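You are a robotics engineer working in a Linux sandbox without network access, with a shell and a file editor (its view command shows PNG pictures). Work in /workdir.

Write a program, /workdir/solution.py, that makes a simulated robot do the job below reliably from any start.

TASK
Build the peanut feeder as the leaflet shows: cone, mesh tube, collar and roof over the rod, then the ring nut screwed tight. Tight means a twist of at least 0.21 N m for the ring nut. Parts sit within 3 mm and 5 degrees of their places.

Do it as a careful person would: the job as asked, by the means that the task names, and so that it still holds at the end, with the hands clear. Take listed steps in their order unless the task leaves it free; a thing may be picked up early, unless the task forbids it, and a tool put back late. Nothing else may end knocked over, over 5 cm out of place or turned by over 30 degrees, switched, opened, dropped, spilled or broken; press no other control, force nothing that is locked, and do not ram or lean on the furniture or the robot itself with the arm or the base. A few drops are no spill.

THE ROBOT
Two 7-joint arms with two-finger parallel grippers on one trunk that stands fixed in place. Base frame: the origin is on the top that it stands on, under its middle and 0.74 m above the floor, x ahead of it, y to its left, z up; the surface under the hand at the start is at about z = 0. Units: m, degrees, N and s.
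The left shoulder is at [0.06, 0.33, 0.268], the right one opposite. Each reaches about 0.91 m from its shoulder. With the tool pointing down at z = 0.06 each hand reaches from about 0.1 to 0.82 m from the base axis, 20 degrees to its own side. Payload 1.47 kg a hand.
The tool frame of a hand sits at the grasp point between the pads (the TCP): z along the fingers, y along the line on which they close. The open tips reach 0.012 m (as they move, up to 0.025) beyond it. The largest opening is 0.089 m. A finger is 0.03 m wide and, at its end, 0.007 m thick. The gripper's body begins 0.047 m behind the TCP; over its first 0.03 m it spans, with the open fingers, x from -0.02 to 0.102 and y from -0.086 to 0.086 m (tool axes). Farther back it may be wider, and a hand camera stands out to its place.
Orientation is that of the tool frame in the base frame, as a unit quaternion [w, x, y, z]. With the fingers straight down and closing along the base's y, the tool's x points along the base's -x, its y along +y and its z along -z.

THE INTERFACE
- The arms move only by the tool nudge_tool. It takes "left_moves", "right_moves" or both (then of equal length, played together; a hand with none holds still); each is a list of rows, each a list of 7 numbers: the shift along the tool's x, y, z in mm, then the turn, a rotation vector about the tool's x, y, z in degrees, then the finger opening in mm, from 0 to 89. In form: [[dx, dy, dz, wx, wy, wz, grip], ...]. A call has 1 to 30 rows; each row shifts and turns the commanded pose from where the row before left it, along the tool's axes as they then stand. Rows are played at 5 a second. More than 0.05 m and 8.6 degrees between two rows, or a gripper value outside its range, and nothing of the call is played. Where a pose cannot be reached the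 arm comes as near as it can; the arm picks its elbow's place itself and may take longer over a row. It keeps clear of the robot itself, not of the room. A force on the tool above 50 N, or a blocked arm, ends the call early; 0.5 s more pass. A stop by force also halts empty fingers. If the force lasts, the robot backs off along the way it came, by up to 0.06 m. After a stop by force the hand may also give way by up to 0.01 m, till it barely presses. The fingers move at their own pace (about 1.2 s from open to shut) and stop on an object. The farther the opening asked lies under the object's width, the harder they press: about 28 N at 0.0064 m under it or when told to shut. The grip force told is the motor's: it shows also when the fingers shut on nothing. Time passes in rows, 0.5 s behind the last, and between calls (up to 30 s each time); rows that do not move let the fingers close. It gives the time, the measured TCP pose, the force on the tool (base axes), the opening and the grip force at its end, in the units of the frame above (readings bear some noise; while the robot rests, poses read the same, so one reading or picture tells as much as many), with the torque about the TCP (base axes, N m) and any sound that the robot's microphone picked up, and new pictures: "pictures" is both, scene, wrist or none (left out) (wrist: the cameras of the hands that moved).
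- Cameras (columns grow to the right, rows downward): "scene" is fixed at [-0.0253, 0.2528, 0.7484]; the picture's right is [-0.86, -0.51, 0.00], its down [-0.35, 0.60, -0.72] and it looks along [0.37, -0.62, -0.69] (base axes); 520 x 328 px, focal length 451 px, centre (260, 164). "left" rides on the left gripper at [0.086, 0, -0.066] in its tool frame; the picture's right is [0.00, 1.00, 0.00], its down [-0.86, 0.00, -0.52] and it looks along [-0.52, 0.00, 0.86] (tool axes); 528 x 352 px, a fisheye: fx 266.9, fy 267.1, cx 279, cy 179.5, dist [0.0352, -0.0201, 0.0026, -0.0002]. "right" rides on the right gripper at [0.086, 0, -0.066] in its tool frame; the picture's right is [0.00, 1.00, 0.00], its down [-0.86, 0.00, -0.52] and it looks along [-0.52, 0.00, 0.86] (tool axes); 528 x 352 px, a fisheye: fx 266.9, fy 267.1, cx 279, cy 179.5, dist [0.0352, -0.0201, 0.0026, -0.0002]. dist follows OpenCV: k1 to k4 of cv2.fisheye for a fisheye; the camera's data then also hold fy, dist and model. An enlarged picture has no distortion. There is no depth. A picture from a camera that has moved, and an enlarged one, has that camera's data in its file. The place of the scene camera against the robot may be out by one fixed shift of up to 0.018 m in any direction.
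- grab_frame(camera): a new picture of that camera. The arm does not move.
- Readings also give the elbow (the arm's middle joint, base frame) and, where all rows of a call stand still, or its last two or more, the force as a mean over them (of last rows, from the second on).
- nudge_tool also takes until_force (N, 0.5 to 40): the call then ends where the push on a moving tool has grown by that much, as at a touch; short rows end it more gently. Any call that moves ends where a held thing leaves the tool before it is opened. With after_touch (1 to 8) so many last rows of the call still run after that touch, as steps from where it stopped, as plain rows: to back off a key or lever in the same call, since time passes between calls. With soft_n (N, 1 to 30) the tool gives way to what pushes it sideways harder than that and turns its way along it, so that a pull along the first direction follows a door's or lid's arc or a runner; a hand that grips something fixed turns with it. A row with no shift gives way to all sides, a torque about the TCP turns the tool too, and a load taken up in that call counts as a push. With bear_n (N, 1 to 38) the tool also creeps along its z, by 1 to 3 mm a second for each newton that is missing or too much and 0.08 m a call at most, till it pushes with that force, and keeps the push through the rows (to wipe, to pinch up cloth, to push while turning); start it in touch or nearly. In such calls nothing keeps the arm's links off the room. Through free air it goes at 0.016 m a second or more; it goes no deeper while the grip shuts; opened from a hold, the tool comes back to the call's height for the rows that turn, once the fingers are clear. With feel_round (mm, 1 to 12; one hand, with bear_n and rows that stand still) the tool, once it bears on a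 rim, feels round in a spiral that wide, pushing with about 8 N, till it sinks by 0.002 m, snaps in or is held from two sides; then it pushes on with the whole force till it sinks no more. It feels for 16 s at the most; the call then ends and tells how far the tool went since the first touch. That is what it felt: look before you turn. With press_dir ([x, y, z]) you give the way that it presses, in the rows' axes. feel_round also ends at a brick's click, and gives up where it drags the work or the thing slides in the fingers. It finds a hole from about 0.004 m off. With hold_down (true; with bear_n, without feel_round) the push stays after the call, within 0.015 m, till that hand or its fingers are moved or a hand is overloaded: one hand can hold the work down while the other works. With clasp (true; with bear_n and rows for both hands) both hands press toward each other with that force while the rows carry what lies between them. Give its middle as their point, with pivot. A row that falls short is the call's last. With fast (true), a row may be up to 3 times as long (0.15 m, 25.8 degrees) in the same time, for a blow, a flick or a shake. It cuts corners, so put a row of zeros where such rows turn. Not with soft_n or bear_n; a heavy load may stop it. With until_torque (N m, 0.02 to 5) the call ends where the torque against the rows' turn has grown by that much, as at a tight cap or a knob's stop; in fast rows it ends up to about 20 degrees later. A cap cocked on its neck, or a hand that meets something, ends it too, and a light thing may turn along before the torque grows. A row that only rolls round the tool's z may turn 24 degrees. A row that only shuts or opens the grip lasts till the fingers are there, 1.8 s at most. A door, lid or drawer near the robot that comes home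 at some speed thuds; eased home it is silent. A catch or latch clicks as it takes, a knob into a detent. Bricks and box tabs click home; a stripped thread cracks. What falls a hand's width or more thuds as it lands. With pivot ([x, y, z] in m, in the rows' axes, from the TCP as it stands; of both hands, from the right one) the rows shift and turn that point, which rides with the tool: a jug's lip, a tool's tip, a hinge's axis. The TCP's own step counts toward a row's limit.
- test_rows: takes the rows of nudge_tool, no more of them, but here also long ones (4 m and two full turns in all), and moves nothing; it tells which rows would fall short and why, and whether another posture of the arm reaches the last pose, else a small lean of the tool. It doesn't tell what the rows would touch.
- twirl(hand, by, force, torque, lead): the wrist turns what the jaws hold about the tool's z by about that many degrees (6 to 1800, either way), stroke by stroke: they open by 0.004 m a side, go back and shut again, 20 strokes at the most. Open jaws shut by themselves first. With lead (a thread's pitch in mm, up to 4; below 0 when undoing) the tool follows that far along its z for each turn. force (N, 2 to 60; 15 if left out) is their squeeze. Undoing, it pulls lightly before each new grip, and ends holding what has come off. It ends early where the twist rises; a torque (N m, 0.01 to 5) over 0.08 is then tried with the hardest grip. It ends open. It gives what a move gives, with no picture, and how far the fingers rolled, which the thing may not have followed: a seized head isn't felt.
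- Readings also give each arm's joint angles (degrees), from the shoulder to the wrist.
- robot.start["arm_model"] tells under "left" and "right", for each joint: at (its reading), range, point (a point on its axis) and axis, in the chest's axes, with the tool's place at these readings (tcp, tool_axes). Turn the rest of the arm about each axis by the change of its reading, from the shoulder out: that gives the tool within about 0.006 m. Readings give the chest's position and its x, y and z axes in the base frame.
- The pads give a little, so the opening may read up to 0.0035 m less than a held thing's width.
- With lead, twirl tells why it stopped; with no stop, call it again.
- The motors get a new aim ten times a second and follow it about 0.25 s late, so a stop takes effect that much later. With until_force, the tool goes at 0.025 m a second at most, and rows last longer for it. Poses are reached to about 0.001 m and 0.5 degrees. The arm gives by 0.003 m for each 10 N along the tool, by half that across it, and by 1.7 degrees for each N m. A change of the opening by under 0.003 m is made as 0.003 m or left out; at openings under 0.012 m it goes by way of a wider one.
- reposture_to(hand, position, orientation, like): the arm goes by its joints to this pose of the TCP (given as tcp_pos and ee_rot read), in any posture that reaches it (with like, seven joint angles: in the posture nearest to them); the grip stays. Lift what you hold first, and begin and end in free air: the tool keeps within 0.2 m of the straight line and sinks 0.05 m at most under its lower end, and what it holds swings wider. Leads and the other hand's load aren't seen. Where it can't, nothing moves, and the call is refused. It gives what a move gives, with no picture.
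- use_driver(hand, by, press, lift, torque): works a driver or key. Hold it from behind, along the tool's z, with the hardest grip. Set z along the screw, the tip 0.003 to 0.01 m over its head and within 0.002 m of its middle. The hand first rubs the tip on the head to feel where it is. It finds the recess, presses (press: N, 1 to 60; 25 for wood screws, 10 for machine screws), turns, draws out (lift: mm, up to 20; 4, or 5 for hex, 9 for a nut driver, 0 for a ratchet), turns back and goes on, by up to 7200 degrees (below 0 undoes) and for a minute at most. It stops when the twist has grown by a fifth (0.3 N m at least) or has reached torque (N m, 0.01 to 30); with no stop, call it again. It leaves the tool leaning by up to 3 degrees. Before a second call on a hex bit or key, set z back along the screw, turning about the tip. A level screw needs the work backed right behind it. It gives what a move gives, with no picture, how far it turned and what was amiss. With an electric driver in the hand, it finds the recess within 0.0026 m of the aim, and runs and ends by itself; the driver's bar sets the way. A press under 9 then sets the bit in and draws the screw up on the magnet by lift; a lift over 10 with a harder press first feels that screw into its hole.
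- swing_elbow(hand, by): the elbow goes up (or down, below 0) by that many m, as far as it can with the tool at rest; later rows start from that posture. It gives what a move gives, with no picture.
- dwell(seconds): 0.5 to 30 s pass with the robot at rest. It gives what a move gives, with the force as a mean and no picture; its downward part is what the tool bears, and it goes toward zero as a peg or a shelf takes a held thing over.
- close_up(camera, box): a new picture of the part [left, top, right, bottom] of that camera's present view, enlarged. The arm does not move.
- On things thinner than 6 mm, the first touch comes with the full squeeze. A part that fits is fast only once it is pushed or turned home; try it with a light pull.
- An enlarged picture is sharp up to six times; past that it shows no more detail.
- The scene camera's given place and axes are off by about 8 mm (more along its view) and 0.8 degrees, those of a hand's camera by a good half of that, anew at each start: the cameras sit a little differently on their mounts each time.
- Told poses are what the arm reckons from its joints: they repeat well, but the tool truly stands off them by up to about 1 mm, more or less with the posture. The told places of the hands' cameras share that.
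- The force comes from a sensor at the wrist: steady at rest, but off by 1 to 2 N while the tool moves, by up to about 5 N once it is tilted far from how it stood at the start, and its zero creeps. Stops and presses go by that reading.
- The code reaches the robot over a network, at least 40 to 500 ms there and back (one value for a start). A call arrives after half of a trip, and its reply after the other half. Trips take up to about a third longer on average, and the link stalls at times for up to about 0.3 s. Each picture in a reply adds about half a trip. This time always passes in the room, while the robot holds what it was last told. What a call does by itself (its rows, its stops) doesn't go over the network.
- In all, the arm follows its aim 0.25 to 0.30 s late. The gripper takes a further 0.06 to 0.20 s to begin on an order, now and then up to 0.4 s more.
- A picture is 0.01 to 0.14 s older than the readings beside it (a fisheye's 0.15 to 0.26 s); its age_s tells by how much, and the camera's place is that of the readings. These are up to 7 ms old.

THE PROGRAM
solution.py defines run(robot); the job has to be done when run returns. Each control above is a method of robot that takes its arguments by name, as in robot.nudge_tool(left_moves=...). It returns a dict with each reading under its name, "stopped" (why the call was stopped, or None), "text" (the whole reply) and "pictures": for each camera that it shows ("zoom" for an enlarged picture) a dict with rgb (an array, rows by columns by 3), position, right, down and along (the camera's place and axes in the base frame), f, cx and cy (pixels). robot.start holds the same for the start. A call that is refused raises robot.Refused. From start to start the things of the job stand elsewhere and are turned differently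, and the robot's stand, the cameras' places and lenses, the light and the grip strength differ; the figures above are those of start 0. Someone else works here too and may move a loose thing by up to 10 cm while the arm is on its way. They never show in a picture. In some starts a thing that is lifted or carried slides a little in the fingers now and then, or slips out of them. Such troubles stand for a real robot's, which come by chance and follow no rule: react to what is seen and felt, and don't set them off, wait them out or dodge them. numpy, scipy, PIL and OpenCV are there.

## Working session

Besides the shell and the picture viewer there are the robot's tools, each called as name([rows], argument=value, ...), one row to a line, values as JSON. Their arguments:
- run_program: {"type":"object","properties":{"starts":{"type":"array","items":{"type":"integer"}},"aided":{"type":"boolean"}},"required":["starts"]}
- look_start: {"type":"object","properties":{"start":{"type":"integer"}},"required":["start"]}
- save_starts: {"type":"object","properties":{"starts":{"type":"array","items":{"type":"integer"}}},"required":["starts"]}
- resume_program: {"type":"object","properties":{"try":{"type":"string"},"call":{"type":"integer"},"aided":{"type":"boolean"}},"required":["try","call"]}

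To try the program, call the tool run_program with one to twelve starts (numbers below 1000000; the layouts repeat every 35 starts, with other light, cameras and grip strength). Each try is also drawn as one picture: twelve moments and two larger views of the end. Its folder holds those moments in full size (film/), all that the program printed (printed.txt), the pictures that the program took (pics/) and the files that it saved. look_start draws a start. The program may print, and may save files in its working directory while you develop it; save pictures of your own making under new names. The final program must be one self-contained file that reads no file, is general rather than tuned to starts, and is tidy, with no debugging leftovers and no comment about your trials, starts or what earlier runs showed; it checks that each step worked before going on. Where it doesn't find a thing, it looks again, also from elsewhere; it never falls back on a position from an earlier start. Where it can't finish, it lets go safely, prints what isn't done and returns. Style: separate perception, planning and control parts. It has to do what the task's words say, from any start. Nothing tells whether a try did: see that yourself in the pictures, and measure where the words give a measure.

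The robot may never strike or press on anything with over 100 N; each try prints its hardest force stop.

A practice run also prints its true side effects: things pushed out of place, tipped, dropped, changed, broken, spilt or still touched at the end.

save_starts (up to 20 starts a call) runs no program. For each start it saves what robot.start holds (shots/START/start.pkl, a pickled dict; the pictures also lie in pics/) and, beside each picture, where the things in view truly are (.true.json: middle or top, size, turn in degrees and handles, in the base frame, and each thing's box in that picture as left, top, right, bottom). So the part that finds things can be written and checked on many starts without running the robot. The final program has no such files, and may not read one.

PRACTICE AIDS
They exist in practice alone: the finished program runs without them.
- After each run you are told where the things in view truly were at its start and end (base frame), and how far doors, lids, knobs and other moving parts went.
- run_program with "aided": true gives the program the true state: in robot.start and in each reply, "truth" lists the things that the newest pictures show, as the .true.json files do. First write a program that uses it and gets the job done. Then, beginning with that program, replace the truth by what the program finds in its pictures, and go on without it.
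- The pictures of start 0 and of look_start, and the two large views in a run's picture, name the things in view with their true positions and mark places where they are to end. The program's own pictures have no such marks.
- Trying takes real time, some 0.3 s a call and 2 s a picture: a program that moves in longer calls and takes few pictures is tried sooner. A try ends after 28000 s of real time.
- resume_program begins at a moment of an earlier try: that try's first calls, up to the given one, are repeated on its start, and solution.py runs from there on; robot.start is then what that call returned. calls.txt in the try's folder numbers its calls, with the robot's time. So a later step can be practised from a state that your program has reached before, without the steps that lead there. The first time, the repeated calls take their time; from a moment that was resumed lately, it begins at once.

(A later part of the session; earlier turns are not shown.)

```bash
cd /workdir && cat src/50_arm.py src/55_room.py
```

```text
# ----------------------------------------------------------------------------------------------
# Planning: the arm
#
# A pose is [x, y, z, yaw, lean, bank]: the grasp point, the side on which the camera stands, how
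# far the hand leans over to that side, and how far the line on which the fingers close is tipped.
# ----------------------------------------------------------------------------------------------

def tool_axes(poses):
    yaw, lean, bank = np.moveaxis(np.radians(poses)[..., -3:, None], -2, 0)
    side = np.concatenate([np.cos(yaw), np.sin(yaw), 0 * yaw], axis=-1)
    closing = np.cos(bank) * np.cross(side, UP) - np.sin(bank) * UP
    down = np.cross(side, closing)
    return np.stack([np.cos(lean) * side + np.sin(lean) * down, closing, np.cos(lean) * down - np.sin(lean) * side], axis=-1)


def tool_frame(pose):
    return Frame(np.array(pose[:3]), tool_axes(pose))


def lean_and_bank(up):
    """The hand's angles at which a direction, given in tool axes, points up."""
    return np.degrees([np.arctan2(-up[0], -up[2]), np.arctan2(-up[1], np.hypot(up[0], up[2]))])


def pose_with(tool_point, at, yaw, lean, bank=0.0):
    """The pose(s) in which a point given in tool axes lies at `at`."""
    angles = np.stack(np.broadcast_arrays(yaw, lean, bank), axis=-1)
    p = at - (tool_axes(angles) @ np.asarray(tool_point)[..., None])[..., 0]
    return np.concatenate(np.broadcast_arrays(p, angles), axis=-1)


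def raised(pose, by):
    return pose + np.multiply.outer(by, [0, 0, 1, 0, 0, 0])


def yawed(pose, by):
    return pose + np.multiply.outer(by, [0, 0, 0, 1, 0, 0])


def drawn_back(pose, by):
    """The pose(s) moved back along the fingers."""
    back = np.array(pose, float)
    back[..., :3] -= by * tool_axes(back)[..., 2]
    return back


# Each link as a chain of points with a radius: the right arm with all joints at zero, from its foot.
LINKS = [
    (1, 0.050, [(0, 0, 0.268), (0, 0.08, 0.268)]),
    (2, 0.045, [(0, 0.08, 0.3), (0, 0.08, 0.37), (0, 0, 0.39), (0, 0, 0.47)]),
    (3, 0.048, [(0, 0, 0.47), (0.0525, 0, 0.561)]),
    (4, 0.045, [(0.0525, 0, 0.561), (0.0525, -0.085, 0.561), (-0.025, -0.085, 0.65), (-0.025, 0, 0.66),
                (-0.025, 0, 0.74)]),
    (5, 0.034, [(-0.025, 0, 0.74), (-0.025, -0.075, 0.82), (-0.025, -0.075, 0.9035)]),
    (6, 0.044, [(-0.025, -0.06, 0.9035), (-0.025, 0, 0.9035), (-0.101, 0, 0.88), (-0.101, 0, 0.98)]),
]


class ArmModel:
    """Kinematics of one arm, for many postures at once (joint angles in radians)."""

    def __init__(self, start, side):
        model, chest = start["arm_model"][side], np.array(start["chest position"])
        self.limits = np.radians(model["range"])
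        self.points, self.axes = model["point"] + chest, unit(np.array(model["axis"], float))
        self.tool = Frame(model["tcp"] + chest, Rotation.from_matrix(np.transpose(model["tool_axes"])).as_matrix())
        R, t = (a[0] for a in self.links(-np.radians([model["at"]])))
        self.points = np.einsum("jab,jb->ja", R[:7], self.points) + t[:7]
        self.axes = np.einsum("jab,jb->ja", R[:7], self.axes)
        self.tool = Frame(t[7], R[7]) @ self.tool
        self.foot = self.points[0] * [1, 1, 0]
        self.shoulder_height = self.points[1, 2]
        spheres = [(link, radius, *p) for link, radius, chain in LINKS for a, b in zip(chain, chain[1:])
                   for p in np.linspace(a, b, int(np.linalg.norm(np.subtract(a, b)) / 0.04) + 2)]
        spheres = np.unique(np.round(spheres, 4), axis=0)
        self.sphere_links, self.sphere_radii = spheres[:, 0].astype(int), spheres[:, 1]
        self.sphere_middles = spheres[:, 2:] + self.foot

    def links(self, q):
        """Rotation and shift of each link from where it is with all joints at zero."""
        R, t = [np.tile(np.eye(3), (len(q), 1, 1))], [np.zeros((len(q), 3))]
        for point, axis, angle in zip(self.points, self.axes, q.T):
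            K = np.cross(np.eye(3), axis)
            joint = np.eye(3) + np.multiply.outer(np.sin(angle), K) + np.multiply.outer(1 - np.cos(angle), K @ K)
            t.append(t[-1] + (R[-1] @ (point - joint @ point)[..., None])[..., 0])
            R.append(R[-1] @ joint)
        return np.stack(R, axis=1), np.stack(t, axis=1)

    def follow(self, q, poses, rounds=3, elbow=None):
        """The least joint motion that takes the tool to the poses, and by how much it falls short.

        With `elbow`, the elbow is also swung to that angle.
        """
        wanted = tool_axes(poses)
        for _ in range(rounds):
            R, t = self.links(q)
            p = R[:, 7] @ self.tool.p + t[:, 7]
            twist = 0.5 * np.cross(R[:, 7] @ self.tool.R, wanted, axis=1).sum(axis=2)
            error = np.hstack([poses[:, :3] - p, twist])
            short = np.linalg.norm(error * [1, 1, 1, 0.2, 0.2, 0.2], axis=1)
            axes = np.einsum("njab,jb->nja", R[:, :7], self.axes)
            joints = np.einsum("njab,jb->nja", R[:, :7], self.points) + t[:, :7]
            Jt = np.concatenate([np.cross(axes, p[:, None] - joints), axes], axis=2)
            if elbow is not None:
                angle, onward = self.elbow(q)
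                slope = np.einsum("nja,na->nj", np.cross(axes, joints[:, 3:4] - joints), unit(onward)) * (np.arange(7) < 3)
                Jt = np.concatenate([Jt, slope[..., None]], axis=2)
                error = np.column_stack([error, np.radians(elbow - angle) * np.linalg.norm(onward, axis=1)])
            step = Jt @ np.linalg.solve(Jt.transpose(0, 2, 1) @ Jt + 2e-5 * np.eye(error.shape[1]), error[..., None])
            q = q + np.clip(step[..., 0], -0.4, 0.4)
        return q, short

    def elbow(self, q):
        """How far the elbow has swung to the left about the line of shoulder and wrist, and its way on per radian."""
        R, t = self.links(q)
        elbow, wrist = (R[:, j] @ self.points[j] + t[:, j] - self.foot - self.shoulder_height * UP for j in (3, 5))
        left, onward = unit(np.cross(UP, wrist)), np.cross(elbow, unit(wrist))
        return np.degrees(np.arctan2(np.sum(elbow * left, axis=1), np.sum(onward * left, axis=1))), onward

    def at_rest(self, azimuth):
        """Postures with the elbow up and the hand pointing down, and their poses."""
        q = np.tile(np.radians([0, -10, 0, 120, 0, 70, 0]), (len(azimuth), 1))
        q[:, 0] = np.radians(azimuth)
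        R, t = self.links(q)
        return q, np.column_stack([R[:, 7] @ self.tool.p + t[:, 7], np.outer(azimuth, [1, 0, 0])])

    def joint_room(self, q):
        """Degrees left to the nearest joint limit."""
        return np.degrees(np.minimum(q - self.limits[:, 0], self.limits[:, 1] - q).min(axis=1))

    def tool_at(self, q):
        R, t = self.links(q[None])
        return Frame(t[0, 7], R[0, 7]) @ self.tool

    def points_at(self, q, on_tool):
        """The middles of the links' spheres, and points given in tool axes."""
        R, t = self.links(q)
        return (np.einsum("nsab,sb->nsa", R[:, self.sphere_links], self.sphere_middles) + t[:, self.sphere_links],
                np.einsum("nab,sb->nsa", R[:, 7], self.tool.outer(on_tool)) + t[:, 7:])

    def polar(self, poses):
        out = np.array(poses, float)
        offset = out[..., :3] - self.foot
        out[..., 0], out[..., 1] = np.hypot(offset[..., 0], offset[..., 1]), bearing(offset)
        return out

    def cartesian(self, polar):
        out = np.array(polar, float)
        angle = np.radians(polar[..., 1])
        out[..., 0] = self.foot[0] + polar[..., 0] * np.cos(angle)
        out[..., 1] = self.foot[1] + polar[..., 0] * np.sin(angle)
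        return out

    def unwound(self, stretches):
        """Stretches with whole turns taken off their yaws, so that the wrist begins each within its range."""
        first = self.polar(stretches[..., :1, :])
        twist = first[..., 3] - first[..., 1]
        return yawed(stretches, wrap(twist) - twist)

    def between(self, a, b, share):
        """Poses on the way from `a` to `b` that swings round the arm's foot."""
        return self.cartesian((1 - share) * self.polar(a) + share * self.polar(b))


# ----------------------------------------------------------------------------------------------
# Planning: what is in the way
# ----------------------------------------------------------------------------------------------

LEFT_PARKED = np.array([0.35, 0.33, 0.36, 200.0, 0.0, 0.0])
ELBOW_ANGLES = (0, 20, -20, 40, -40, 60, 80)
TIGHT, BLOCKED = 3.0, 100.0


def segment_distance(points, a, b):
    a, b = np.asarray(a, float), np.asarray(b, float)
    share = np.clip((points - a) @ (b - a) / ((b - a) @ (b - a)), 0, 1)
    return np.linalg.norm(points - a - share[..., None] * (b - a), axis=-1)


def cylinder_distance(points, foot, radius, height):
    out = np.hypot(points[..., 0] - foot[0], points[..., 1] - foot[1]) - radius
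    above = points[..., 2] - height
    return np.hypot(np.maximum(out, 0), np.maximum(above, 0)) + np.minimum(np.maximum(out, above), 0)


@dataclass
class Room:
    """What is known of the surroundings.

    `places` holds the dish and the loose parts; `stack` lists what rides on the dish, with heights.
    The parts in `upset` may have fallen, so they may lie anywhere and in any way.
    """
    right_wall: float
    front_wall: float
    leaflets: list = field(default_factory=list)
    bare: np.ndarray = None
    places: dict = field(default_factory=dict)
    stack: list = field(default_factory=lambda: [(DISH, 0.0), (ROD, 0.0)])
    last_seen: dict = field(default_factory=dict)
    upset: set = field(default_factory=set)

    def lose(self, shape, place=None):
        """Forget a thing's place, but keep it, or else the given one, as the first at which to search."""
        place = self.places.pop(shape, place)
        if place:
            self.last_seen[shape] = place.outer(shape.middle) * [1, 1, 0]

    def layers(self, shape):
        return self.stack if shape is DISH else [(shape, 0.0)]

    def bodies(self, without=None):
        return [(layer, place @ Frame(height * UP)) for shape, place in self.places.items() if shape is not without
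                for layer, height in self.layers(shape)]

    def furniture_distance(self, points):
        x, y = points[..., 0], points[..., 1]
        door_frame = 0.04 * ramp(x, 0.0, -0.06)
        camera_pole = segment_distance(points, (-0.01, 0, 0), (-0.2, 0, 0.7)) - 0.06
        left_arm = segment_distance(points, (0.0, 0.36, 0.4), LEFT_PARKED[:3] + 0.1 * UP) - 0.14
        return np.min([y - self.right_wall - door_frame, self.front_wall - x, camera_pole, left_arm]
                      + [leaflet.distance(points) for leaflet in self.leaflets], axis=0)

    def parts_distance(self, points, shapes):
        """Distance to the nearest of these things, up to 0.08."""
        distance = np.full(points.shape[:-1], 0.08)
        for shape in set(shapes) & set(self.places):
            for layer, height in self.layers(shape):
                local = self.places[shape].inner(points) - height * UP
                near = np.linalg.norm(local - layer.middle, axis=-1) < layer.reach + 0.08
                distance[near] = np.minimum(distance[near], layer.distance(local[near]))
        return distance

    def spots_for(self, shape, foot):
        """Points of the table where a part may be; only one that has fallen may lie on another."""
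        spots = GRID[(GRID[..., 0] > -0.06) & (GRID[..., 1] < 0.25) & (np.linalg.norm(GRID - foot, axis=-1) > 0.06)]
        spots = spots[(spots[:, 0] < self.front_wall) & (spots[:, 1] > self.right_wall)]
        if shape in self.upset:
            return spots[self.furniture_distance(spots) > 0]
        for other, place in self.places.items():
            if other is not shape:
                gap = np.linalg.norm((spots - place.outer(other.middle))[:, :2], axis=1)
                spots = spots[gap > 0.8 * max(other.radius, shape.radius)]
        return spots

    def clearings(self, foot, near, radius):
        """A few points of bare table, each with a cost: best are roomy ones, close by and in easy reach of the arm."""
        space = cv2.distanceTransform(self.bare.astype(np.uint8), cv2.DIST_L2, 3)[::3, ::3].ravel() * CELL
        spots = GRID[::3, ::3].reshape(-1, 3)
        space = np.min([space, self.parts_distance(spots + 0.01 * UP, self.places),
                        self.furniture_distance(spots) - 0.06], axis=0)
        costs = 200 * np.maximum(min(radius + 0.04, 0.08) - space, 0) + 3 * np.linalg.norm((spots - near)[:, :2], axis=1)
        costs += 30 * np.maximum(np.abs(np.linalg.norm(spots - foot, axis=1) - 0.31) - 0.07, 0)
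        for _ in range(4):
            best = np.argmin(costs)
            yield spots[best], costs[best]
            costs[np.linalg.norm(spots - spots[best], axis=1) < 0.06] = np.inf


@dataclass
class Load:
    """What the hand is like on a stretch: its opening, and what it holds and where (in tool axes)."""
    opening: float
    shape: Shape = None
    seat: Frame = None

    def spheres(self):
        if self.shape is None:
            return np.zeros((0, 4))
        size = min(self.shape.radius, self.shape.height / 2)
        middles = [(self.shape.radius - size) * heading(angle) + z * UP for angle in range(0, 360, 45)
                   for z in np.linspace(size, self.shape.height - size, 3)]
        middles = self.seat.outer(np.unique(np.round(middles, 4), axis=0))
        return np.column_stack([middles, np.full(len(middles), 1.15 * size)])

    @property
    def upright(self):
        """The hand's lean and bank at which the held part stands upright."""
        return lean_and_bank(self.seat.R[:, 2])

    def depth(self, poses):
        """How far hand and load reach down below the grasp point."""
        spheres = np.vstack([hand_spheres(self.opening), self.spheres()])
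        return (spheres[:, 3] - tool_axes(poses)[..., 2, :] @ spheres[:, :3].T).max(axis=-1)


@dataclass
class Route:
    """A way to the stretch with this number: through corners for the tool, or through postures."""
    cost: float
    number: int
    stretch: np.ndarray
    corners: np.ndarray = None
    postures: np.ndarray = None


class Planner:
    """Chooses ways for the whole arm by playing many candidates on its model."""

    def __init__(self, arm, room):
        self.arm, self.room = arm, room
        self.failed_poses = []

    def passing_height(self, load, poses):
        """The height of the grasp point at which hand and load pass above the feeder."""
        top = max(height + shape.height for shape, height in self.room.stack)
        return top + load.depth(poses) + (0.025 if load.shape else 0.012)

    def slacks(self, q, load, touching=(), floor=0.0):
        """For each posture, the room to spare on several counts (below 0: too tight).

        The pads and the load may meet the table and the things in `touching`; the rest has to keep above `floor`.
        """
        arm, room = self.arm, self.room
        local = np.vstack([hand_spheres(load.opening), load.spheres()])
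        links, hand = arm.points_at(q, local[:, :3])
        outer, inner = arm.sphere_links >= 5, arm.sphere_links <= 2
        front = np.concatenate([hand, links[:, outer]], axis=1)
        radii = np.concatenate([local[:, 3], arm.sphere_radii[outer]])
        body = np.ones(len(radii), bool)
        body[:PAD_SPHERES] = body[len(local) - len(load.spheres()):len(local)] = False
        column = np.minimum(cylinder_distance(front, arm.foot, 0.048, arm.shoulder_height),
                            cylinder_distance(front, arm.foot, 0.066, 0.12))
        upper_arm = np.linalg.norm(front[:, PAD_SPHERES:, None] - links[:, None, inner], axis=-1)
        upper_arm -= radii[PAD_SPHERES:, None] + arm.sphere_radii[inner]
        return {
            "arm and furniture": (room.furniture_distance(links) - arm.sphere_radii).min(axis=1) - 0.022,
            "hand and furniture": (room.furniture_distance(hand) - local[:, 3]).min(axis=1) - 0.005,
            "hand and parts": 2 * ((room.parts_distance(front, set(room.places) - set(touching)) - radii).min(axis=1) - 0.003),
            "hand and its work": 8 * (room.parts_distance(front[:, body], touching) - radii[body]).min(axis=1),
            "hand and table": 3 * ((front[:, body, 2] - radii[body]).min(axis=1) - floor - 0.002),
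            "hand and column": (column - radii).min(axis=1) - 0.005,
            "hand and upper arm": upper_arm.min(axis=(1, 2)) + 0.015,
            "joints": 0.003 * (arm.joint_room(q) - 3),
        }

    def least_slack(self, q, load, touching=(), grace=0.0, floor=0.0):
        return np.min(np.array(list(self.slacks(q, load, touching, floor).values())) + grace, axis=0)

    def play(self, q, ways, load, touching=(), grace=0.0):
        """Follow ways (candidate, corner, pose) from `q`: the end postures and the least slack on each."""
        q = np.array(np.broadcast_to(q, (len(ways), 7)))
        least = np.ones(len(ways))
        for a, b in zip(ways.transpose(1, 0, 2), ways.transpose(1, 0, 2)[1:]):
            size = np.abs(self.arm.polar(b) - self.arm.polar(a)) / [0.05, 15, 0.05, 18, 15, 15]
            steps = np.maximum(np.ceil(size.max(axis=1)), 1)
            for step in range(1, int(steps.max()) + 1):
                i = np.flatnonzero((step <= steps) & (least > -0.03))
                if len(i):
                    poses = self.arm.between(a[i], b[i], step / steps[i, None])
                    q[i], short = self.arm.follow(q[i], poses)
                    slack = self.least_slack(q[i], load, touching, grace)
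                    least[i] = np.minimum(least[i], np.where(short < 0.004, slack, -1.0))
        return q, least

    def is_open(self, q, way, load, touching=()):
        """Whether the arm gets along a way without using up all its margins."""
        return self.play(q, np.array([way]), load, touching)[1][0] > -0.008

    def postures(self, stretches, load, touching=()):
        """A posture in which to begin each stretch of corners, and the stretch's cost.

        If all are tight with the elbow up, other places of the elbow are tried.
        """
        stretches = self.arm.unwound(np.concatenate([stretches[:, :1], stretches], axis=1))
        q, rest = self.arm.at_rest(self.arm.polar(stretches[:, 0])[:, 1])
        for share in np.linspace(0, 1, 9)[1:]:
            q, _ = self.arm.follow(q, self.arm.between(rest, stretches[:, 0], share), rounds=2)
        best, costs = q.copy(), tightness(self.play(q, stretches, load, touching)[1])
        for elbow in ELBOW_ANGLES if costs.min() > TIGHT else ():
            swung = self.arm.follow(q, stretches[:, 0], rounds=8, elbow=elbow)[0]
            others = 1 + tightness(self.play(swung, stretches, load, touching)[1])
            best[others < costs], costs = swung[others < costs], np.minimum(others, costs)
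        return best, costs

    def rate(self, stretches, load, touching=()):
        return self.postures(stretches, load, touching)[1] + distrust(stretches, self.failed_poses)

    def ways(self, start, goal, load):
        """Candidate corners from `start` to `goal` that pass above everything on the table."""
        a, b = self.arm.polar(start), self.arm.polar(goal)
        b[3] = b[1] + wrap(b[3] - b[1])
        yaws = [b[3]] if abs(b[3] - b[1]) < 150 else [b[3], b[3] - 360 * np.sign(b[3] - b[1])]
        heights = self.passing_height(load, np.linspace(a, b, 5))
        for yaw, radius, extra, timing in itertools.product(yaws, (None, 0.24, 0.32, 0.4), (0.0, 0.08), (0, 1, 2)):
            b[3] = yaw
            first, second = a.copy(), b.copy()
            if timing == 1:
                first[3:] = a[1] + b[3] - b[1], *b[4:]
            if timing == 2:
                second[3:] = b[1] + a[3] - a[1], *a[4:]
            for corner in (first, second):
                corner[0] = radius or corner[0]
                corner[2] = max(corner[2], heights.max() + extra)
            yield self.arm.cartesian(np.array([a, raised(a, max(heights[0] - a[2], 0)), first, second, b]))

    def route(self, q, start, stretches, costs, load, touching=()):
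        """The best safe route to the beginning of one of the stretches.

        It leads the tool through corners or, where that is tight, the joints through postures.
        Where the arm already stands too tight, a route may be as tight, but no worse.
        """
        grace = np.maximum(0.004 - np.array(list(self.slacks(q[None], load).values())), 0)
        numbers = [i for i in np.argsort(costs)[:6] if costs[i] < BLOCKED]
        if not numbers:
            raise NoWay("no room for the arm")
        options = [(way, yawed(stretches[i], way[-1, 3] - stretches[i, 0, 3]), i)
                   for i in numbers for way in self.ways(start, stretches[i, 0], load)]
        ways, onward, goals = map(np.array, zip(*options))
        change = np.abs(np.diff(ways, axis=1))
        seconds = np.maximum(np.linalg.norm(change[..., :3], axis=-1) / 0.17, np.linalg.norm(change[..., 3:], axis=-1) / 35)
        arrived, slack = self.play(q, ways, load, grace=grace)
        tight = tightness(slack) + 0.5 * tightness(self.play(arrived, onward, load, touching)[1])
        totals = costs[goals] + tight + 0.05 * seconds.sum(axis=1)
        k = np.argmin(totals)
        best = Route(totals[k], goals[k], onward[k], corners=ways[k, 1:])
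        if tight[k] > TIGHT or totals[k] > costs.min() + 2 * TIGHT:
            for i, goal, cramped in zip(numbers, *self.postures(stretches[numbers], load, touching)):
                least = costs[i] + 0.5 * cramped + 1.5
                if least < best.cost:
                    postures, cost = self.by_joints(q, goal, load, grace)
                    route = Route(least + cost, i, self.arm.unwound(stretches[i]), postures=postures)
                    best = min(best, route, key=lambda option: option.cost)
        if best.cost > BLOCKED:
            raise NoWay("no safe way for the arm")
        return best

    def by_joints(self, q, goal, load, grace):
        """Postures from `q` to `goal` by way of one of many drawn at random, and the cost of that."""
        draw, middle = np.random.default_rng(0), (q + goal) / 2
        tools = [self.arm.tool_at(posture).p for posture in (q, goal)]
        rests = self.arm.at_rest(draw.uniform(-20, 20, 400) + bearing(np.mean(tools, axis=0) - self.arm.foot))[0]
        rests[:, 6] = middle[6]
        vias = middle + draw.random((400, 1)) * (rests - middle) + draw.random((400, 1)) * draw.normal(0, 0.7, (400, 7))
        floor = min(tools[0][2], tools[1][2], 0.16) - 0.06
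        lengths = np.abs(vias - q).max(axis=1) + np.abs(vias - goal).max(axis=1)
        kept = np.argsort(0.3 * lengths + tightness(self.least_slack(vias, load, grace=grace, floor=floor)))[:50]
        ways = np.concatenate([np.linspace(q, vias[kept], 21)[1:], np.linspace(vias[kept], goal, 21)[1:]])
        slack = self.least_slack(ways.reshape(-1, 7), load, grace=grace, floor=floor).reshape(40, -1).min(axis=0)
        costs = 0.3 * lengths[kept] + tightness(slack)
        return np.array([vias[kept[np.argmin(costs)]], goal]), costs.min()

    def climbed(self, poses, load, slant=1.0):
        """The poses taken up to passing height, `slant` times as slantwise as the fingers point, or as is wise."""
        height = np.maximum(self.passing_height(load, poses) - poses[..., 2], 0.01)[..., None]
        back = -tool_axes(poses)[..., 2]
        aside = slant * back[..., :2] / np.maximum(back[..., 2:], 0.75)
        return poses + height * np.concatenate([aside, np.broadcast_to([1, 0, 0, 0], (*aside.shape[:-1], 4))], axis=-1)

    def way_up(self, q, start, load):
        """Corners that take the hand from the table to passing height: straight up, or along the fingers."""
        clear = raised(start, 0.02) if load.shape else drawn_back(start, 0.03)
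        ways = np.array([[clear, self.climbed(clear, load, slant)] for slant in (0, 0.5, 1)])
        q = self.arm.follow(q[None], clear[None])[0]
        return ways[np.argmin(tightness(self.play(q, ways, load)[1]) + [0, 0.2, 0.4])]


def distrust(stretches, failed_poses):
    """The cost of ending near poses at which the arm has failed before."""
    change = stretches[:, -1:] - np.reshape(failed_poses, (-1, 6))
    unlike = np.linalg.norm(change[..., :3], axis=-1) / 0.06 + np.linalg.norm(wrap(change[..., 3:]), axis=-1) / 45
    return 4 * TIGHT * ramp(unlike, 1, 0).sum(axis=1)


def tightness(slack):
    """The cost of having little room to spare."""
    return 4 * ramp(slack, 0.04, 0.0) ** 2 + (slack <= 0) * (3 - slack) * BLOCKED
```

```bash
cd /workdir && cat src/35_table.py src/75_eyes.py src/77_scout.py; cat dev/dbg.py | head -150
```

```text
# ----------------------------------------------------------------------------------------------
# Perception: the table and what stands round it
# ----------------------------------------------------------------------------------------------

CELL = 0.005
GRID_X, GRID_Y = np.arange(-0.1, 0.9, CELL), np.arange(-1.1, 0.5, CELL)
GRID = np.stack(np.broadcast_arrays(GRID_X[:, None], GRID_Y[None], 0.0), axis=-1)


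def from_above(pictures, material):
    """Per picture, maps of the table's plane: where it shows the material, and where it shows at all."""
    uvs = [picture.project(GRID) for picture in pictures]
    seen = np.array([picture.sample(picture.free, uv) for picture, uv in zip(pictures, uvs)])
    return seen * np.array([p.sample(p.material(material), uv) for p, uv in zip(pictures, uvs)]), seen


def table_edge(wood, seen, positions, plausible):
    """Where the wood begins along the maps' second axis, or None."""
    amount, share = wood.sum(axis=0) * CELL, wood.sum(axis=0) / (seen.sum(axis=0) + 0.2)
    before = np.repeat([1 / 6, 0], 6)
    rise = np.correlate(amount, before[::-1] - before, "same") * (1 - np.correlate(share, before, "same")) ** 2
    best = np.argmax(rise * plausible)
    return positions[best - 1:best + 1].mean() if rise[best] > 0.04 else None


def right_edge(pictures):
    wood, seen = (m.max(axis=0)[(GRID_X > 0) & (GRID_X < 0.55)] for m in from_above(pictures, "wood"))
    return table_edge(wood, seen, GRID_Y, (GRID_Y < -0.4) & (GRID_Y > -1.05))


def bare_table(pictures):
    """The map of the largest patch of wood."""
    wood = (from_above(pictures, "wood")[0].max(axis=0) > 0.6).astype(np.uint8)
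    _, patches, sizes, _ = cv2.connectedComponentsWithStats(cv2.morphologyEx(wood, cv2.MORPH_OPEN, np.ones((3, 3))))
    return patches == 1 + np.argmax(sizes[1:, cv2.CC_STAT_AREA])


def front_edge(bare):
    return GRID_X[np.flatnonzero(bare.sum(axis=1) * CELL > 0.04)[-1]]


@dataclass
class Leaflet:
    """A standing leaflet: `foot` is the middle of its lower edge, with x pointing into it."""
    foot: Frame
    half_width: float = 0.215
    HEIGHT, SLOPE = 0.27, np.radians(25)

    def distance(self, points):
        x, y, z = np.moveaxis(self.foot.inner(points), -1, 0)
        gaps = np.stack([z * np.sin(self.SLOPE) - x * np.cos(self.SLOPE), np.abs(y) - self.half_width, z - self.HEIGHT])
        return np.linalg.norm(np.maximum(gaps, 0), axis=0) + np.minimum(gaps.max(axis=0), 0)


def find_leaflets(pictures, front):
    """Leaflets show as a straight edge with wood before it and paper behind it."""
    wood = from_above(pictures, "wood")[0].max(axis=0)
    paper = from_above(pictures, "paper")[0].max(axis=0) * (1 - wood)
    edge = np.roll(wood, 2, axis=0) * np.roll(cv2.dilate(paper, np.ones((3, 1))), -2, axis=0)
    edge *= ramp(np.roll(cv2.blur(wood, (1, 16)), -9, axis=0), 0.5, 0.2)
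    edge *= ((GRID_X > 0.3) & (GRID_X < front - 0.04))[:, None]
    turns, reach = np.arange(-16, 17), int(Leaflet.half_width / CELL)
    line = np.zeros((2 * reach + 1, 2 * reach + 1), np.float32)
    line[reach] = 1 / len(line)
    scores, leaflets = [], []
    for angle in turns:
        turned = cv2.warpAffine(line, cv2.getRotationMatrix2D((reach, reach), float(angle), 1), line.shape)
        shown, crossed = (cv2.filter2D(m, -1, turned, borderType=cv2.BORDER_CONSTANT)
                          for m in (edge, np.roll(wood, -4, axis=0)))
        scores.append((shown > 0.2) * (shown - crossed))
    scores = np.array(scores)
    while scores.max() > 0.15:
        k, i, j = np.unravel_index(scores.argmax(), scores.shape)
        leaflets.append(Leaflet(Frame(GRID[i, j] - [CELL, 0, 0], turn(turns[k] * UP))))
        scores[:, :, np.abs(GRID_Y - GRID_Y[j]) < 1.8 * Leaflet.half_width] = 0
    return leaflets


class Eyes:
    """The hand's camera: takes pictures and keeps the correction of its mount."""

    def __init__(self, robot, hand):
        self.robot, self.hand = robot, hand
        data = robot.start["pictures"][hand.side]
        self.wood = wood_colour(data["rgb"])
        self.mount = Frame(np.zeros(3))
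        self.certainty = np.diag(np.repeat([0.006, np.radians(0.8)], 3) ** -2.0)
        self.first = self.develop(data)
        self.told_in_hand = hand.frame.inverse() @ self.first.told

    def develop(self, data):
        picture = Picture(data, self.mount, self.wood)
        margin = 0.0006 + 2 * np.sqrt(np.linalg.inv(self.certainty).diagonal()[:3].max())
        for box in finger_boxes(self.hand.opening, min(margin, 0.007)):
            picture.cover(self.hand.frame.outer(box))
        return picture

    @property
    def in_hand(self):
        return self.told_in_hand @ self.mount

    def picture(self):
        return self.develop(self.robot.grab_frame(camera=self.hand.side)["pictures"][self.hand.side])

    def close_up(self, bodies, margin):
        """An enlarged picture that takes in the bodies, given as (shape, place)."""
        lens = self.first.lens
        points = np.vstack([place.outer(shape.skin(margin)) for shape, place in bodies])
        uv = np.clip(lens.project((self.hand.frame @ self.in_hand).inner(points)), 0, lens.size)
        size = np.clip(np.ptp(uv, axis=0).max(), 60, lens.size.min())
        corner = np.clip((uv.min(axis=0) + uv.max(axis=0) - size) / 2, 0, lens.size - size)
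        reply = self.robot.close_up(camera=self.hand.side, box=[int(v) for v in (*corner, *(corner + size))])
        return self.develop(reply["pictures"]["zoom"])

    def fit(self, things, pictures, reach, obstacles=(), shifts=()):
        return Fit(things, pictures, self.mount, self.certainty, obstacles).run(reach, shifts)


class Scout:
    """Keeps the room's record of the parts up to date, from where the hand stands."""

    def __init__(self, eyes, room):
        self.eyes, self.hand, self.room = eyes, eyes.hand, room
        self.close_ups = {}

    def held(self):
        load = self.hand.held
        return [(load.shape, self.hand.frame @ load.seat)] if load else []

    def standing(self, shape, place, doubt):
        """A thing on the table, free to slide and turn, and to tip if it may have fallen."""
        if shape in self.room.upset:
            return Thing([(shape, -shape.height / 2)], place @ Frame(shape.middle), (doubt, doubt, 0.001, 4, 4, 12))
        turns = (1, 1, 15) if shape is NUT else (0.3, 0.3, 0.01)
        place = Frame(place.p * [1, 1, 0]) if shape is DISH else place
        return Thing(self.room.layers(shape), place, (doubt, doubt, 0.0007, *turns),
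                     measured=(DISH, ROD, ROOF) if shape is DISH else None)

    def confirm(self, shape, place, doubt=0.006, anyhow=False):
        """Measure a thing in a close-up, if it is about at `place`, turned as there or `anyhow`."""
        picture = self.eyes.close_up(self.standing(shape, place, doubt).bodies(), doubt + (0.016 if anyhow else 0.004))
        places = tumbled(picture, shape, place.outer(shape.middle)) if anyhow else [place]
        others = self.room.bodies(without=shape) + self.held()
        thing = max((self.standing(shape, place, doubt) for place in places),
                    key=lambda guess: self.eyes.fit([guess], [picture], doubt, others).score)
        place = thing.bodies()[0][1]
        found = thing.matches and (shape is not TUBE or shows_mesh(picture, place))
        if found:
            self.room.places[shape], self.close_ups[shape] = place, picture
        return found

    def check(self, shape, doubt=0.006):
        """Measure a thing whose place is known again, and return that."""
        place, upset = self.room.places[shape], shape in self.room.upset
        if not (self.confirm(shape, place, doubt) or upset and self.confirm(shape, place, doubt, anyhow=True)):
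            self.room.lose(shape)
            raise Lost(f"the {shape.name} is not where it was")
        return self.room.places[shape]

    def look(self):
        """Take a picture, and find in it the parts that are missing or have been moved."""
        picture = self.eyes.picture()
        for shape, place in self.held():
            picture.cover(place.outer(shape.skin(0.002)))
        away = [shape for shape, _ in self.room.stack[1:] + self.held()]
        for shape in (s for s in (DISH, CONE, COLLAR, ROOF, TUBE, NUT) if s not in away):
            layers, spots = self.room.layers(shape), self.room.spots_for(shape, self.hand.arm.foot)
            known, upset = self.room.places.get(shape), shape in self.room.upset
            if known:
                if known.outer(shape.middle)[2] > shape.reach + 0.005:
                    continue
                gaps = np.linalg.norm(spots - known.outer(shape.middle) * [1, 1, 0], axis=1)
                if next(spot(picture, layers, spots[gaps < 0.012], [round(known.tilt)], upset), [0])[0] > 0.3:
                    continue
                spots = spots[(gaps > 0.012) & (gaps < 0.14)]
            for score, place in itertools.islice(spot(picture, layers, spots, shape.rests[:None if upset else 1], upset), 4):
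                if score < (0.55 if known and shape is not TUBE else 0.4) or self.confirm(shape, place, anyhow=upset):
                    break
        return picture

    def calibrate(self, pictures, places):
        """Correct the camera's mount from close-ups of the dish from several sides, and its place in each."""
        dish = Thing(self.room.stack, Frame(np.mean(places, axis=0) * [1, 1, 0]), (0.02, 0.02, 0.0003, 0.05, 0.05, 0.01))
        shifts = [dish.place.p - place + picture.camera.p - (picture.told @ self.eyes.mount).p
                  for picture, place in zip(pictures, places)]
        fit = self.eyes.fit([dish], pictures, 0.006, self.room.bodies(without=DISH), shifts)
        if not dish.matches:
            return False
        self.eyes.mount, self.eyes.certainty = fit.new_mount, fit.new_certainty
        for shape, picture in self.close_ups.items():
            old_camera, place = picture.camera, self.room.places[shape]
            new_camera = picture.told @ self.eyes.mount
            ray = new_camera.R @ old_camera.inner(place.p)
            thing = self.standing(shape, Frame(new_camera.p + ray * (place.p[2] - new_camera.p[2]) / ray[2], place.R), 0.004)
            self.eyes.fit([thing], [picture], 0.003)
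            self.room.places[shape] = thing.place
        return True

    def measure_in_hand(self, picture):
        """The held part as a fitted thing; it may have slid or swung between the pads."""
        load, frame = self.hand.held, self.hand.frame
        gripped = frame @ load.seat @ Frame(load.shape.hold * UP)
        sideways = 3 if load.shape is NUT else 1
        for drops, swings in (((0, 0.005, 0.01, 0.015), (-4, 4)), ((0, 0.006), range(-120, 121, 12))):
            guesses = [Thing([(load.shape, -load.shape.hold)], Frame(gripped.p - drop * UP, turn(swing * frame.R[:, 1]) @ gripped.R),
                             (0.003, 0.0005, 0.003, sideways, 4, sideways), frame.R)
                       for drop in drops for swing in swings]
            best = max(guesses, key=lambda guess: self.eyes.fit([guess], [picture], 0.006).score)
            if best.matches:
                return best
        raise Trouble(f"the {load.shape.name} does not show in the hand as it should")

    def measure_over_rod(self):
        """Measure how the held part sits in the hand, and where the rod is."""
        load = self.hand.held
        picture = self.eyes.close_up(self.held(), 0.035)
        part, feeder = self.measure_in_hand(picture), self.standing(DISH, self.room.places[DISH], 0.002)
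        self.eyes.fit([part, feeder], [picture], 0.005)
        load.seat = self.hand.frame.inverse() @ part.bodies()[0][1]
        if feeder.match < 0.25:
            raise Trouble("the rod does not show where it should")
        self.room.places[DISH] = feeder.place

    def measure_on_feeder(self, part, height):
        """The place of a part that should be on the rod, or None if it does not show there."""
        feeder = self.standing(DISH, self.room.places[DISH], 0.004)
        feeder.layers = [layer for layer in feeder.layers if layer[0] is not part]
        seated, loose = [(part, feeder.place @ Frame(height * UP))], self.room.bodies(without=DISH)
        picture = self.eyes.close_up(seated + feeder.bodies(), 0.008)
        self.eyes.fit([feeder], [picture], 0.006, seated + loose)
        if not feeder.matches:
            self.room.lose(DISH)
            raise Lost("the dish is not where it was")
        self.room.places[DISH] = feeder.place
        top = Thing([(part, 0.0)], feeder.place @ Frame(height * UP), (0.004, 0.004, 0.0015, 2, 2, 15 if part is NUT else 0.01))
        if part is NUT:
            picture = self.eyes.close_up(top.bodies(), 0.01)
            top.place = best_turned(picture, part, top.place)
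        self.eyes.fit([top], [picture], 0.005, feeder.bodies()[1:] + loose)
        return top.place if top.match > 0.3 else None


# ---------------- dev wrapper: logs calls, fits and plans to files
import pickle, time, os, traceback, sys
np.set_printoptions(precision=4,suppress=True,linewidth=200)
_NAMES={'feeder dish':DISH,'feeder cone':CONE,'mesh tube':TUBE,'tube collar':COLLAR,'feeder roof':ROOF,'ring nut':NUT}
_L=dict(log=[],txt=[],truth={},fits=[],t0=time.process_time())
def _say(*a): _L['txt'].append('[%d] '%(len(_L['log'])-1)+' '.join(str(x) for x in a))
def _mm(v): return np.round(1000*np.array(v),1).tolist()
class _Logged:
    def __init__(s,robot): s._r=robot; s.start=robot.start; s.Refused=robot.Refused; _L['log'].append(('start',{},robot.start))
    def __getattr__(s,name):
        def call(**kw):
            r=getattr(s._r,name)(**kw); _L['log'].append((name,kw,r))
            if r.get('truth'): _L['truth']={_NAMES[t['name']]:t for t in r['truth'] if t['name'] in _NAMES}
            if 'right_tcp_pos' in r and name not in('grab_frame','close_up'):
                f=sys._getframe(1); who=[]
                while f and len(who)<3:
                    if f.f_code.co_name not in('send','follow','line','w','call'): who.append(f.f_code.co_name)
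                    f=f.f_back
                rows=kw.get('right_moves') or kw.get('left_moves') or []
                snd=[l[:80] for l in r['text'].split('\n') if 'sound' in l.lower() or 'heard' in l.lower()]
                _say('  ',name[:5],'<'.join(who),len(rows),{k:v for k,v in kw.items() if k in('until_force','bear_n','until_torque','feel_round')} or '','t',r['time'],'p',_mm(r['right_tcp_pos']),'F',r['right_contact_force'],'Tz',r['right_ft_torque'][2],'w',_mm(r['right_grip_width']),(r['stopped'] or '')[:150],snd or '')
            return r
        return call
def _terr(shape,place):
    t=_L['truth'].get(shape)
    if not t: return ''
    c=place.outer((0.079 if shape is DISH else .0195 if shape is NUT else shape.height/2)*UP)
    return 'err %s tilt %.1f/%s'%(_mm(c-t['centre']),place.tilt,t['tilt'])+(' yaw %.0f/%s'%(bearing(place.R[:,0]),t['yaw']) if shape is NUT else '')
def _wrap(cls,name,after):
    f=getattr(cls,name)
    def w(s,*a,**k):
        r=f(s,*a,**k); after(s,r,*a,**k); return r
    setattr(cls,name,w)
_f0=Eyes.fit
def _fit(s,things,pictures,reach,obstacles=(),shifts=()):
    who=sys._getframe(1).f_code.co_name; F=lambda f:(f.p.copy(),f.R.copy())
    rec=dict(idx=len(_L['log'])-1,who=who,things=[([(a.name,h) for a,h in t.layers],F(t.place),t.doubt,t.axes,t.measured and [m.name for m in t.measured]) for t in things],
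      pics=[(p._idx,np.packbits(p.free>.5)) for p in pictures],reach=reach,obs=[(a.name,F(f)) for a,f in obstacles],mount=F(s.mount),cert=s.certainty,wood=s.wood)
    rec["shifts"]=shifts; r=_f0(s,things,pictures,reach,obstacles,shifts); rec['out']=[(F(t.place),t.match) for t in things]; _L['fits'].append(rec)
    for t in things if who not in('<lambda>',) or sys._getframe(2).f_code.co_name=='confirm' else ():
        sh,pl=t.bodies()[0]; _say('fit',who,sh.name,_mm(pl.p),'match %.2f'%t.match,_terr(sh,pl))
    if who=='calibrate' and len(pictures)>1: _say('mount',_mm(r.new_mount.p),Rotation.from_matrix(r.new_mount.R).as_rotvec(degrees=True).round(2),'sd',(np.sqrt(np.diag(np.linalg.inv(r.new_certainty)))*np.repeat([1000,57.3],3)).round(2))
    return r
Eyes.fit=_fit
_wrap(Eyes,'develop',lambda s,r,*a:setattr(r,'_idx',len(_L['log'])-1))
def _route(s,r,q,start,stretches,costs,load,touching=()):
    n=r.number; _L['q']=r.postures[-1] if r.corners is None else s.play(q,np.vstack([start,r.corners])[None],load)[0][0]
    _say('route to',(r.stretch[0]*[1000,1000,1000,1,1,1]).round().tolist(),'cost %.1f min %.1f total %.1f'%(costs[n],costs.min(),r.cost),'JOINTS %s'%np.degrees(np.vstack([q,r.postures])).round().astype(int).tolist() if r.corners is None else '','cpu %.0f'%(time.process_time()-_L['t0']))
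_wrap(Planner,'route',_route)
_wrap(Mover,'travel',lambda s,r,*a,**k:_say('arrived; joint miss %.0f'%np.degrees(np.abs(s.hand.q-_L['q']).max()),np.degrees(s.hand.q).round()))
_wrap(Job,'map_room',lambda s,r,*a:_say('room',round(s.room.right_wall,3),round(s.room.front_wall,3),[(l.foot.p[:2].round(3).tolist(),round(bearing(l.foot.R[:,0]))) for l in s.room.leaflets]))
_print=print
def print(*a): _say('PRINT',*a); _print(*a)
_run=run
def run(robot):
    try: _run(_Logged(robot))
    except Exception: _say(traceback.format_exc()); _print(traceback.format_exc()[-400:])
    finally:
        _say('cpu %.0f'%(time.process_time()-_L['t0']))
        pickle.dump(_L['log'],open('log.pkl','wb')); pickle.dump(_L['fits'],open('fits.pkl','wb')); open('dbg.txt','w').write('\n'.join(_L['txt'])+'\n')
_r1=Planner.route
def _r2(s,q,start,stretches,costs,load,touching=()):
    try: return _r1(s,q,start,stretches,costs,load,touching)
    except NoWay:
        _say('NOWAY from',start.round(3),np.degrees(q).round(),'min cost %.1f'%costs.min(),stretches[costs.argmin(),0].round(3))
        r=s.room; F=lambda f:(f.p,f.R)
        _L.setdefault('noway',[]).append(dict(q=q,start=start,stretches=stretches,costs=costs,load=(load.opening,load.shape and load.shape.name,load.seat and F(load.seat)),touching=[t.name for t in touching],
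          walls=(r.right_wall,r.front_wall),leaflets=[(F(l.foot),l.half_width) for l in r.leaflets],bare=r.bare,places={k.name:F(v) for k,v in r.places.items()},stack=[(a.name,h) for a,h in r.stack]))
        pickle.dump(_L['noway'][:6],open('noway.pkl','wb')); raise
Planner.route=_r2
```

```bash
cd /workdir && cp -r src dev/src_034 && cat dev/t_scrlog.py; python3 dev/t_scrlog.py 034 2>&1 | cut -c1-260 | head -60; cat dev/t_scr.py; cat dev/t_drift.py
```

```text
import pickle,numpy as np,glob,sys,re
from scipy.spatial.transform import Rotation as R
for run in sorted(sum([glob.glob('/workdir/runs/%s*'%a) for a in sys.argv[1:]],[])):
    try: L=pickle.load(open(run+'/log.pkl','rb'))
    except Exception: continue
    out=[]; w0=None; tt=[]; f0=0
    for i,(n,kw,r) in enumerate(L):
        if n!='nudge_tool' or 'right_moves' not in kw: continue
        s=np.sum(kw['right_moves'],0); t={x['name']:x for x in r.get('truth',[])}
        d=t.get('feeder dish',{}).get('yaw',0)
        if 'bear_n' in kw and s[5]>5:
            if tt: out.append('T%d:%.2f'%(len(tt),max(tt))); tt=[]
            out.append('%s%.0f%s%s(%.2f%s)'%('R' if w0>.015 else 'F',s[5],'!' if r['stopped'] else '','>w%.0f'%(1000*r['right_grip_width']) if abs(r['right_grip_width']-w0)>.001 else '',r['right_ft_torque'][2],' d%+.0f'%((d-d0+180)%360-180) if abs(d-d0)>2 else ''))
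        elif 'bear_n' in kw and s[5]>.5: tt.append(r['right_ft_torque'][2])
        w0=r['right_grip_width']; d0=d
    if tt: out.append('T%d:%.2f'%(len(tt),max(tt)))
    if out: print(run[-11:],len(out),' '.join(out[-5:]) if len(out)<20 else ' '.join(out[14:]))
/034_start2 22 F90(0.00) R90(0.00) F90(0.04) R90>w6(0.00 d-4) R90>w27(-0.15 d-32) R89>w28(-0.06 d-13) F90!(-0.06 d-9) T5:0.36
034_start22 19 R90(0.00) F90(0.03) R90(0.03 d-3) F90!(-0.06) T12:0.38
034_start29 18 R90(0.02) F89(0.03) R90(0.03) F90!(-0.06 d-5) T9:0.32
/034_start3 24 F90(0.02) R90(0.02) F90!(-0.06) T9:0.28 R78>w6(0.09 d+4) R90>w6(0.05 d-28) R89>w6(0.03 d-9) R89>w18(-0.14 d-17) R90(0.03 d-24) T6:0.35
/034_start8 18 F90(0.03) R90(0.01 d-6) F90(0.03) R90(0.08 d-19) T7:0.39
exec(open('/workdir/dev/t_plan.py').read().split('def one')[0])
def one(s):
    A,h,room=true_room(s); pl=Planner(A,room); d=room.places[DISH].p
    for part in PARTS: room.places.pop(part); room.stack.append((part,part.seat))
    st,c=strokes(pl); q,_=pl.postures(st,Load(CLEAR_OF_RING),[DISH]); i=c.argmin()
    return '%2d dish %.3f %.3f r%.3f az %.0f wall %.2f  cost %.1f yaw %.0f elbow %.0f  n<3: %d'%(s,*d[:2],np.linalg.norm(d-A.foot),bearing(d-A.foot),room.right_wall,c[i],YAWS[i],A.elbow(q[i][None])[0][0],(c<3).sum())
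import multiprocessing as mp
for o in sorted(mp.Pool(2).map(one,range(35)),key=lambda o:o.split(' r')[1]): print(o)
from bench import *
from scipy.spatial.transform import Rotation
np.set_printoptions(precision=1,suppress=True,linewidth=170)
run=runs(sys.argv[1])[-1]; a,b=int(sys.argv[2]),int(sys.argv[3])
L=pickle.load(open(run+'/log.pkl','rb')); arm=S.ArmModel(L[0][2],'right'); prev=None
def pose(q,yaw0):
    F=arm.tool_at(q); return np.array([*F.p,yaw0+S.wrap(S.bearing(F.R[:,1])+90-yaw0),*S.lean_and_bank(F.R[2])])
room=S.Room(-9,9); pl=S.Planner(arm,room)
for i in range(a,min(b,len(L))):
    n,kw,r=L[i]
    if 'right_joint angles' not in r or n in('grab_frame','close_up'): continue
    q=np.radians(r['right_joint angles'])
    if prev is not None and n=='nudge_tool':
        p0=pose(prev,0); p1=pose(q,p0[3]); qq=prev[None]
        for s in np.linspace(0,1,12)[1:]: qq,_=arm.follow(qq,(p0+s*(p1-p0))[None])
        sl=pl.slacks(q[None],S.Load(r['right_grip_width']))
        e=arm.elbow(q[None])[0][0]; d=e-arm.elbow(qq)[0][0]
        if abs(d)>.4 or abs(p1[3]-p0[3])>5: print(i,len(kw['right_moves']),'bear' if 'bear_n' in kw else '    ','yaw %.0f'%p1[3],'elbow %.1f drift %.1f'%(e,d),np.degrees(q),'col %.0f up %.0f'%(1000*sl['hand and column'][0],1000*sl['hand and upper arm'][0]),'BLK' if 'blocked' in (r['stopped'] or '') else '')
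    prev=q
```

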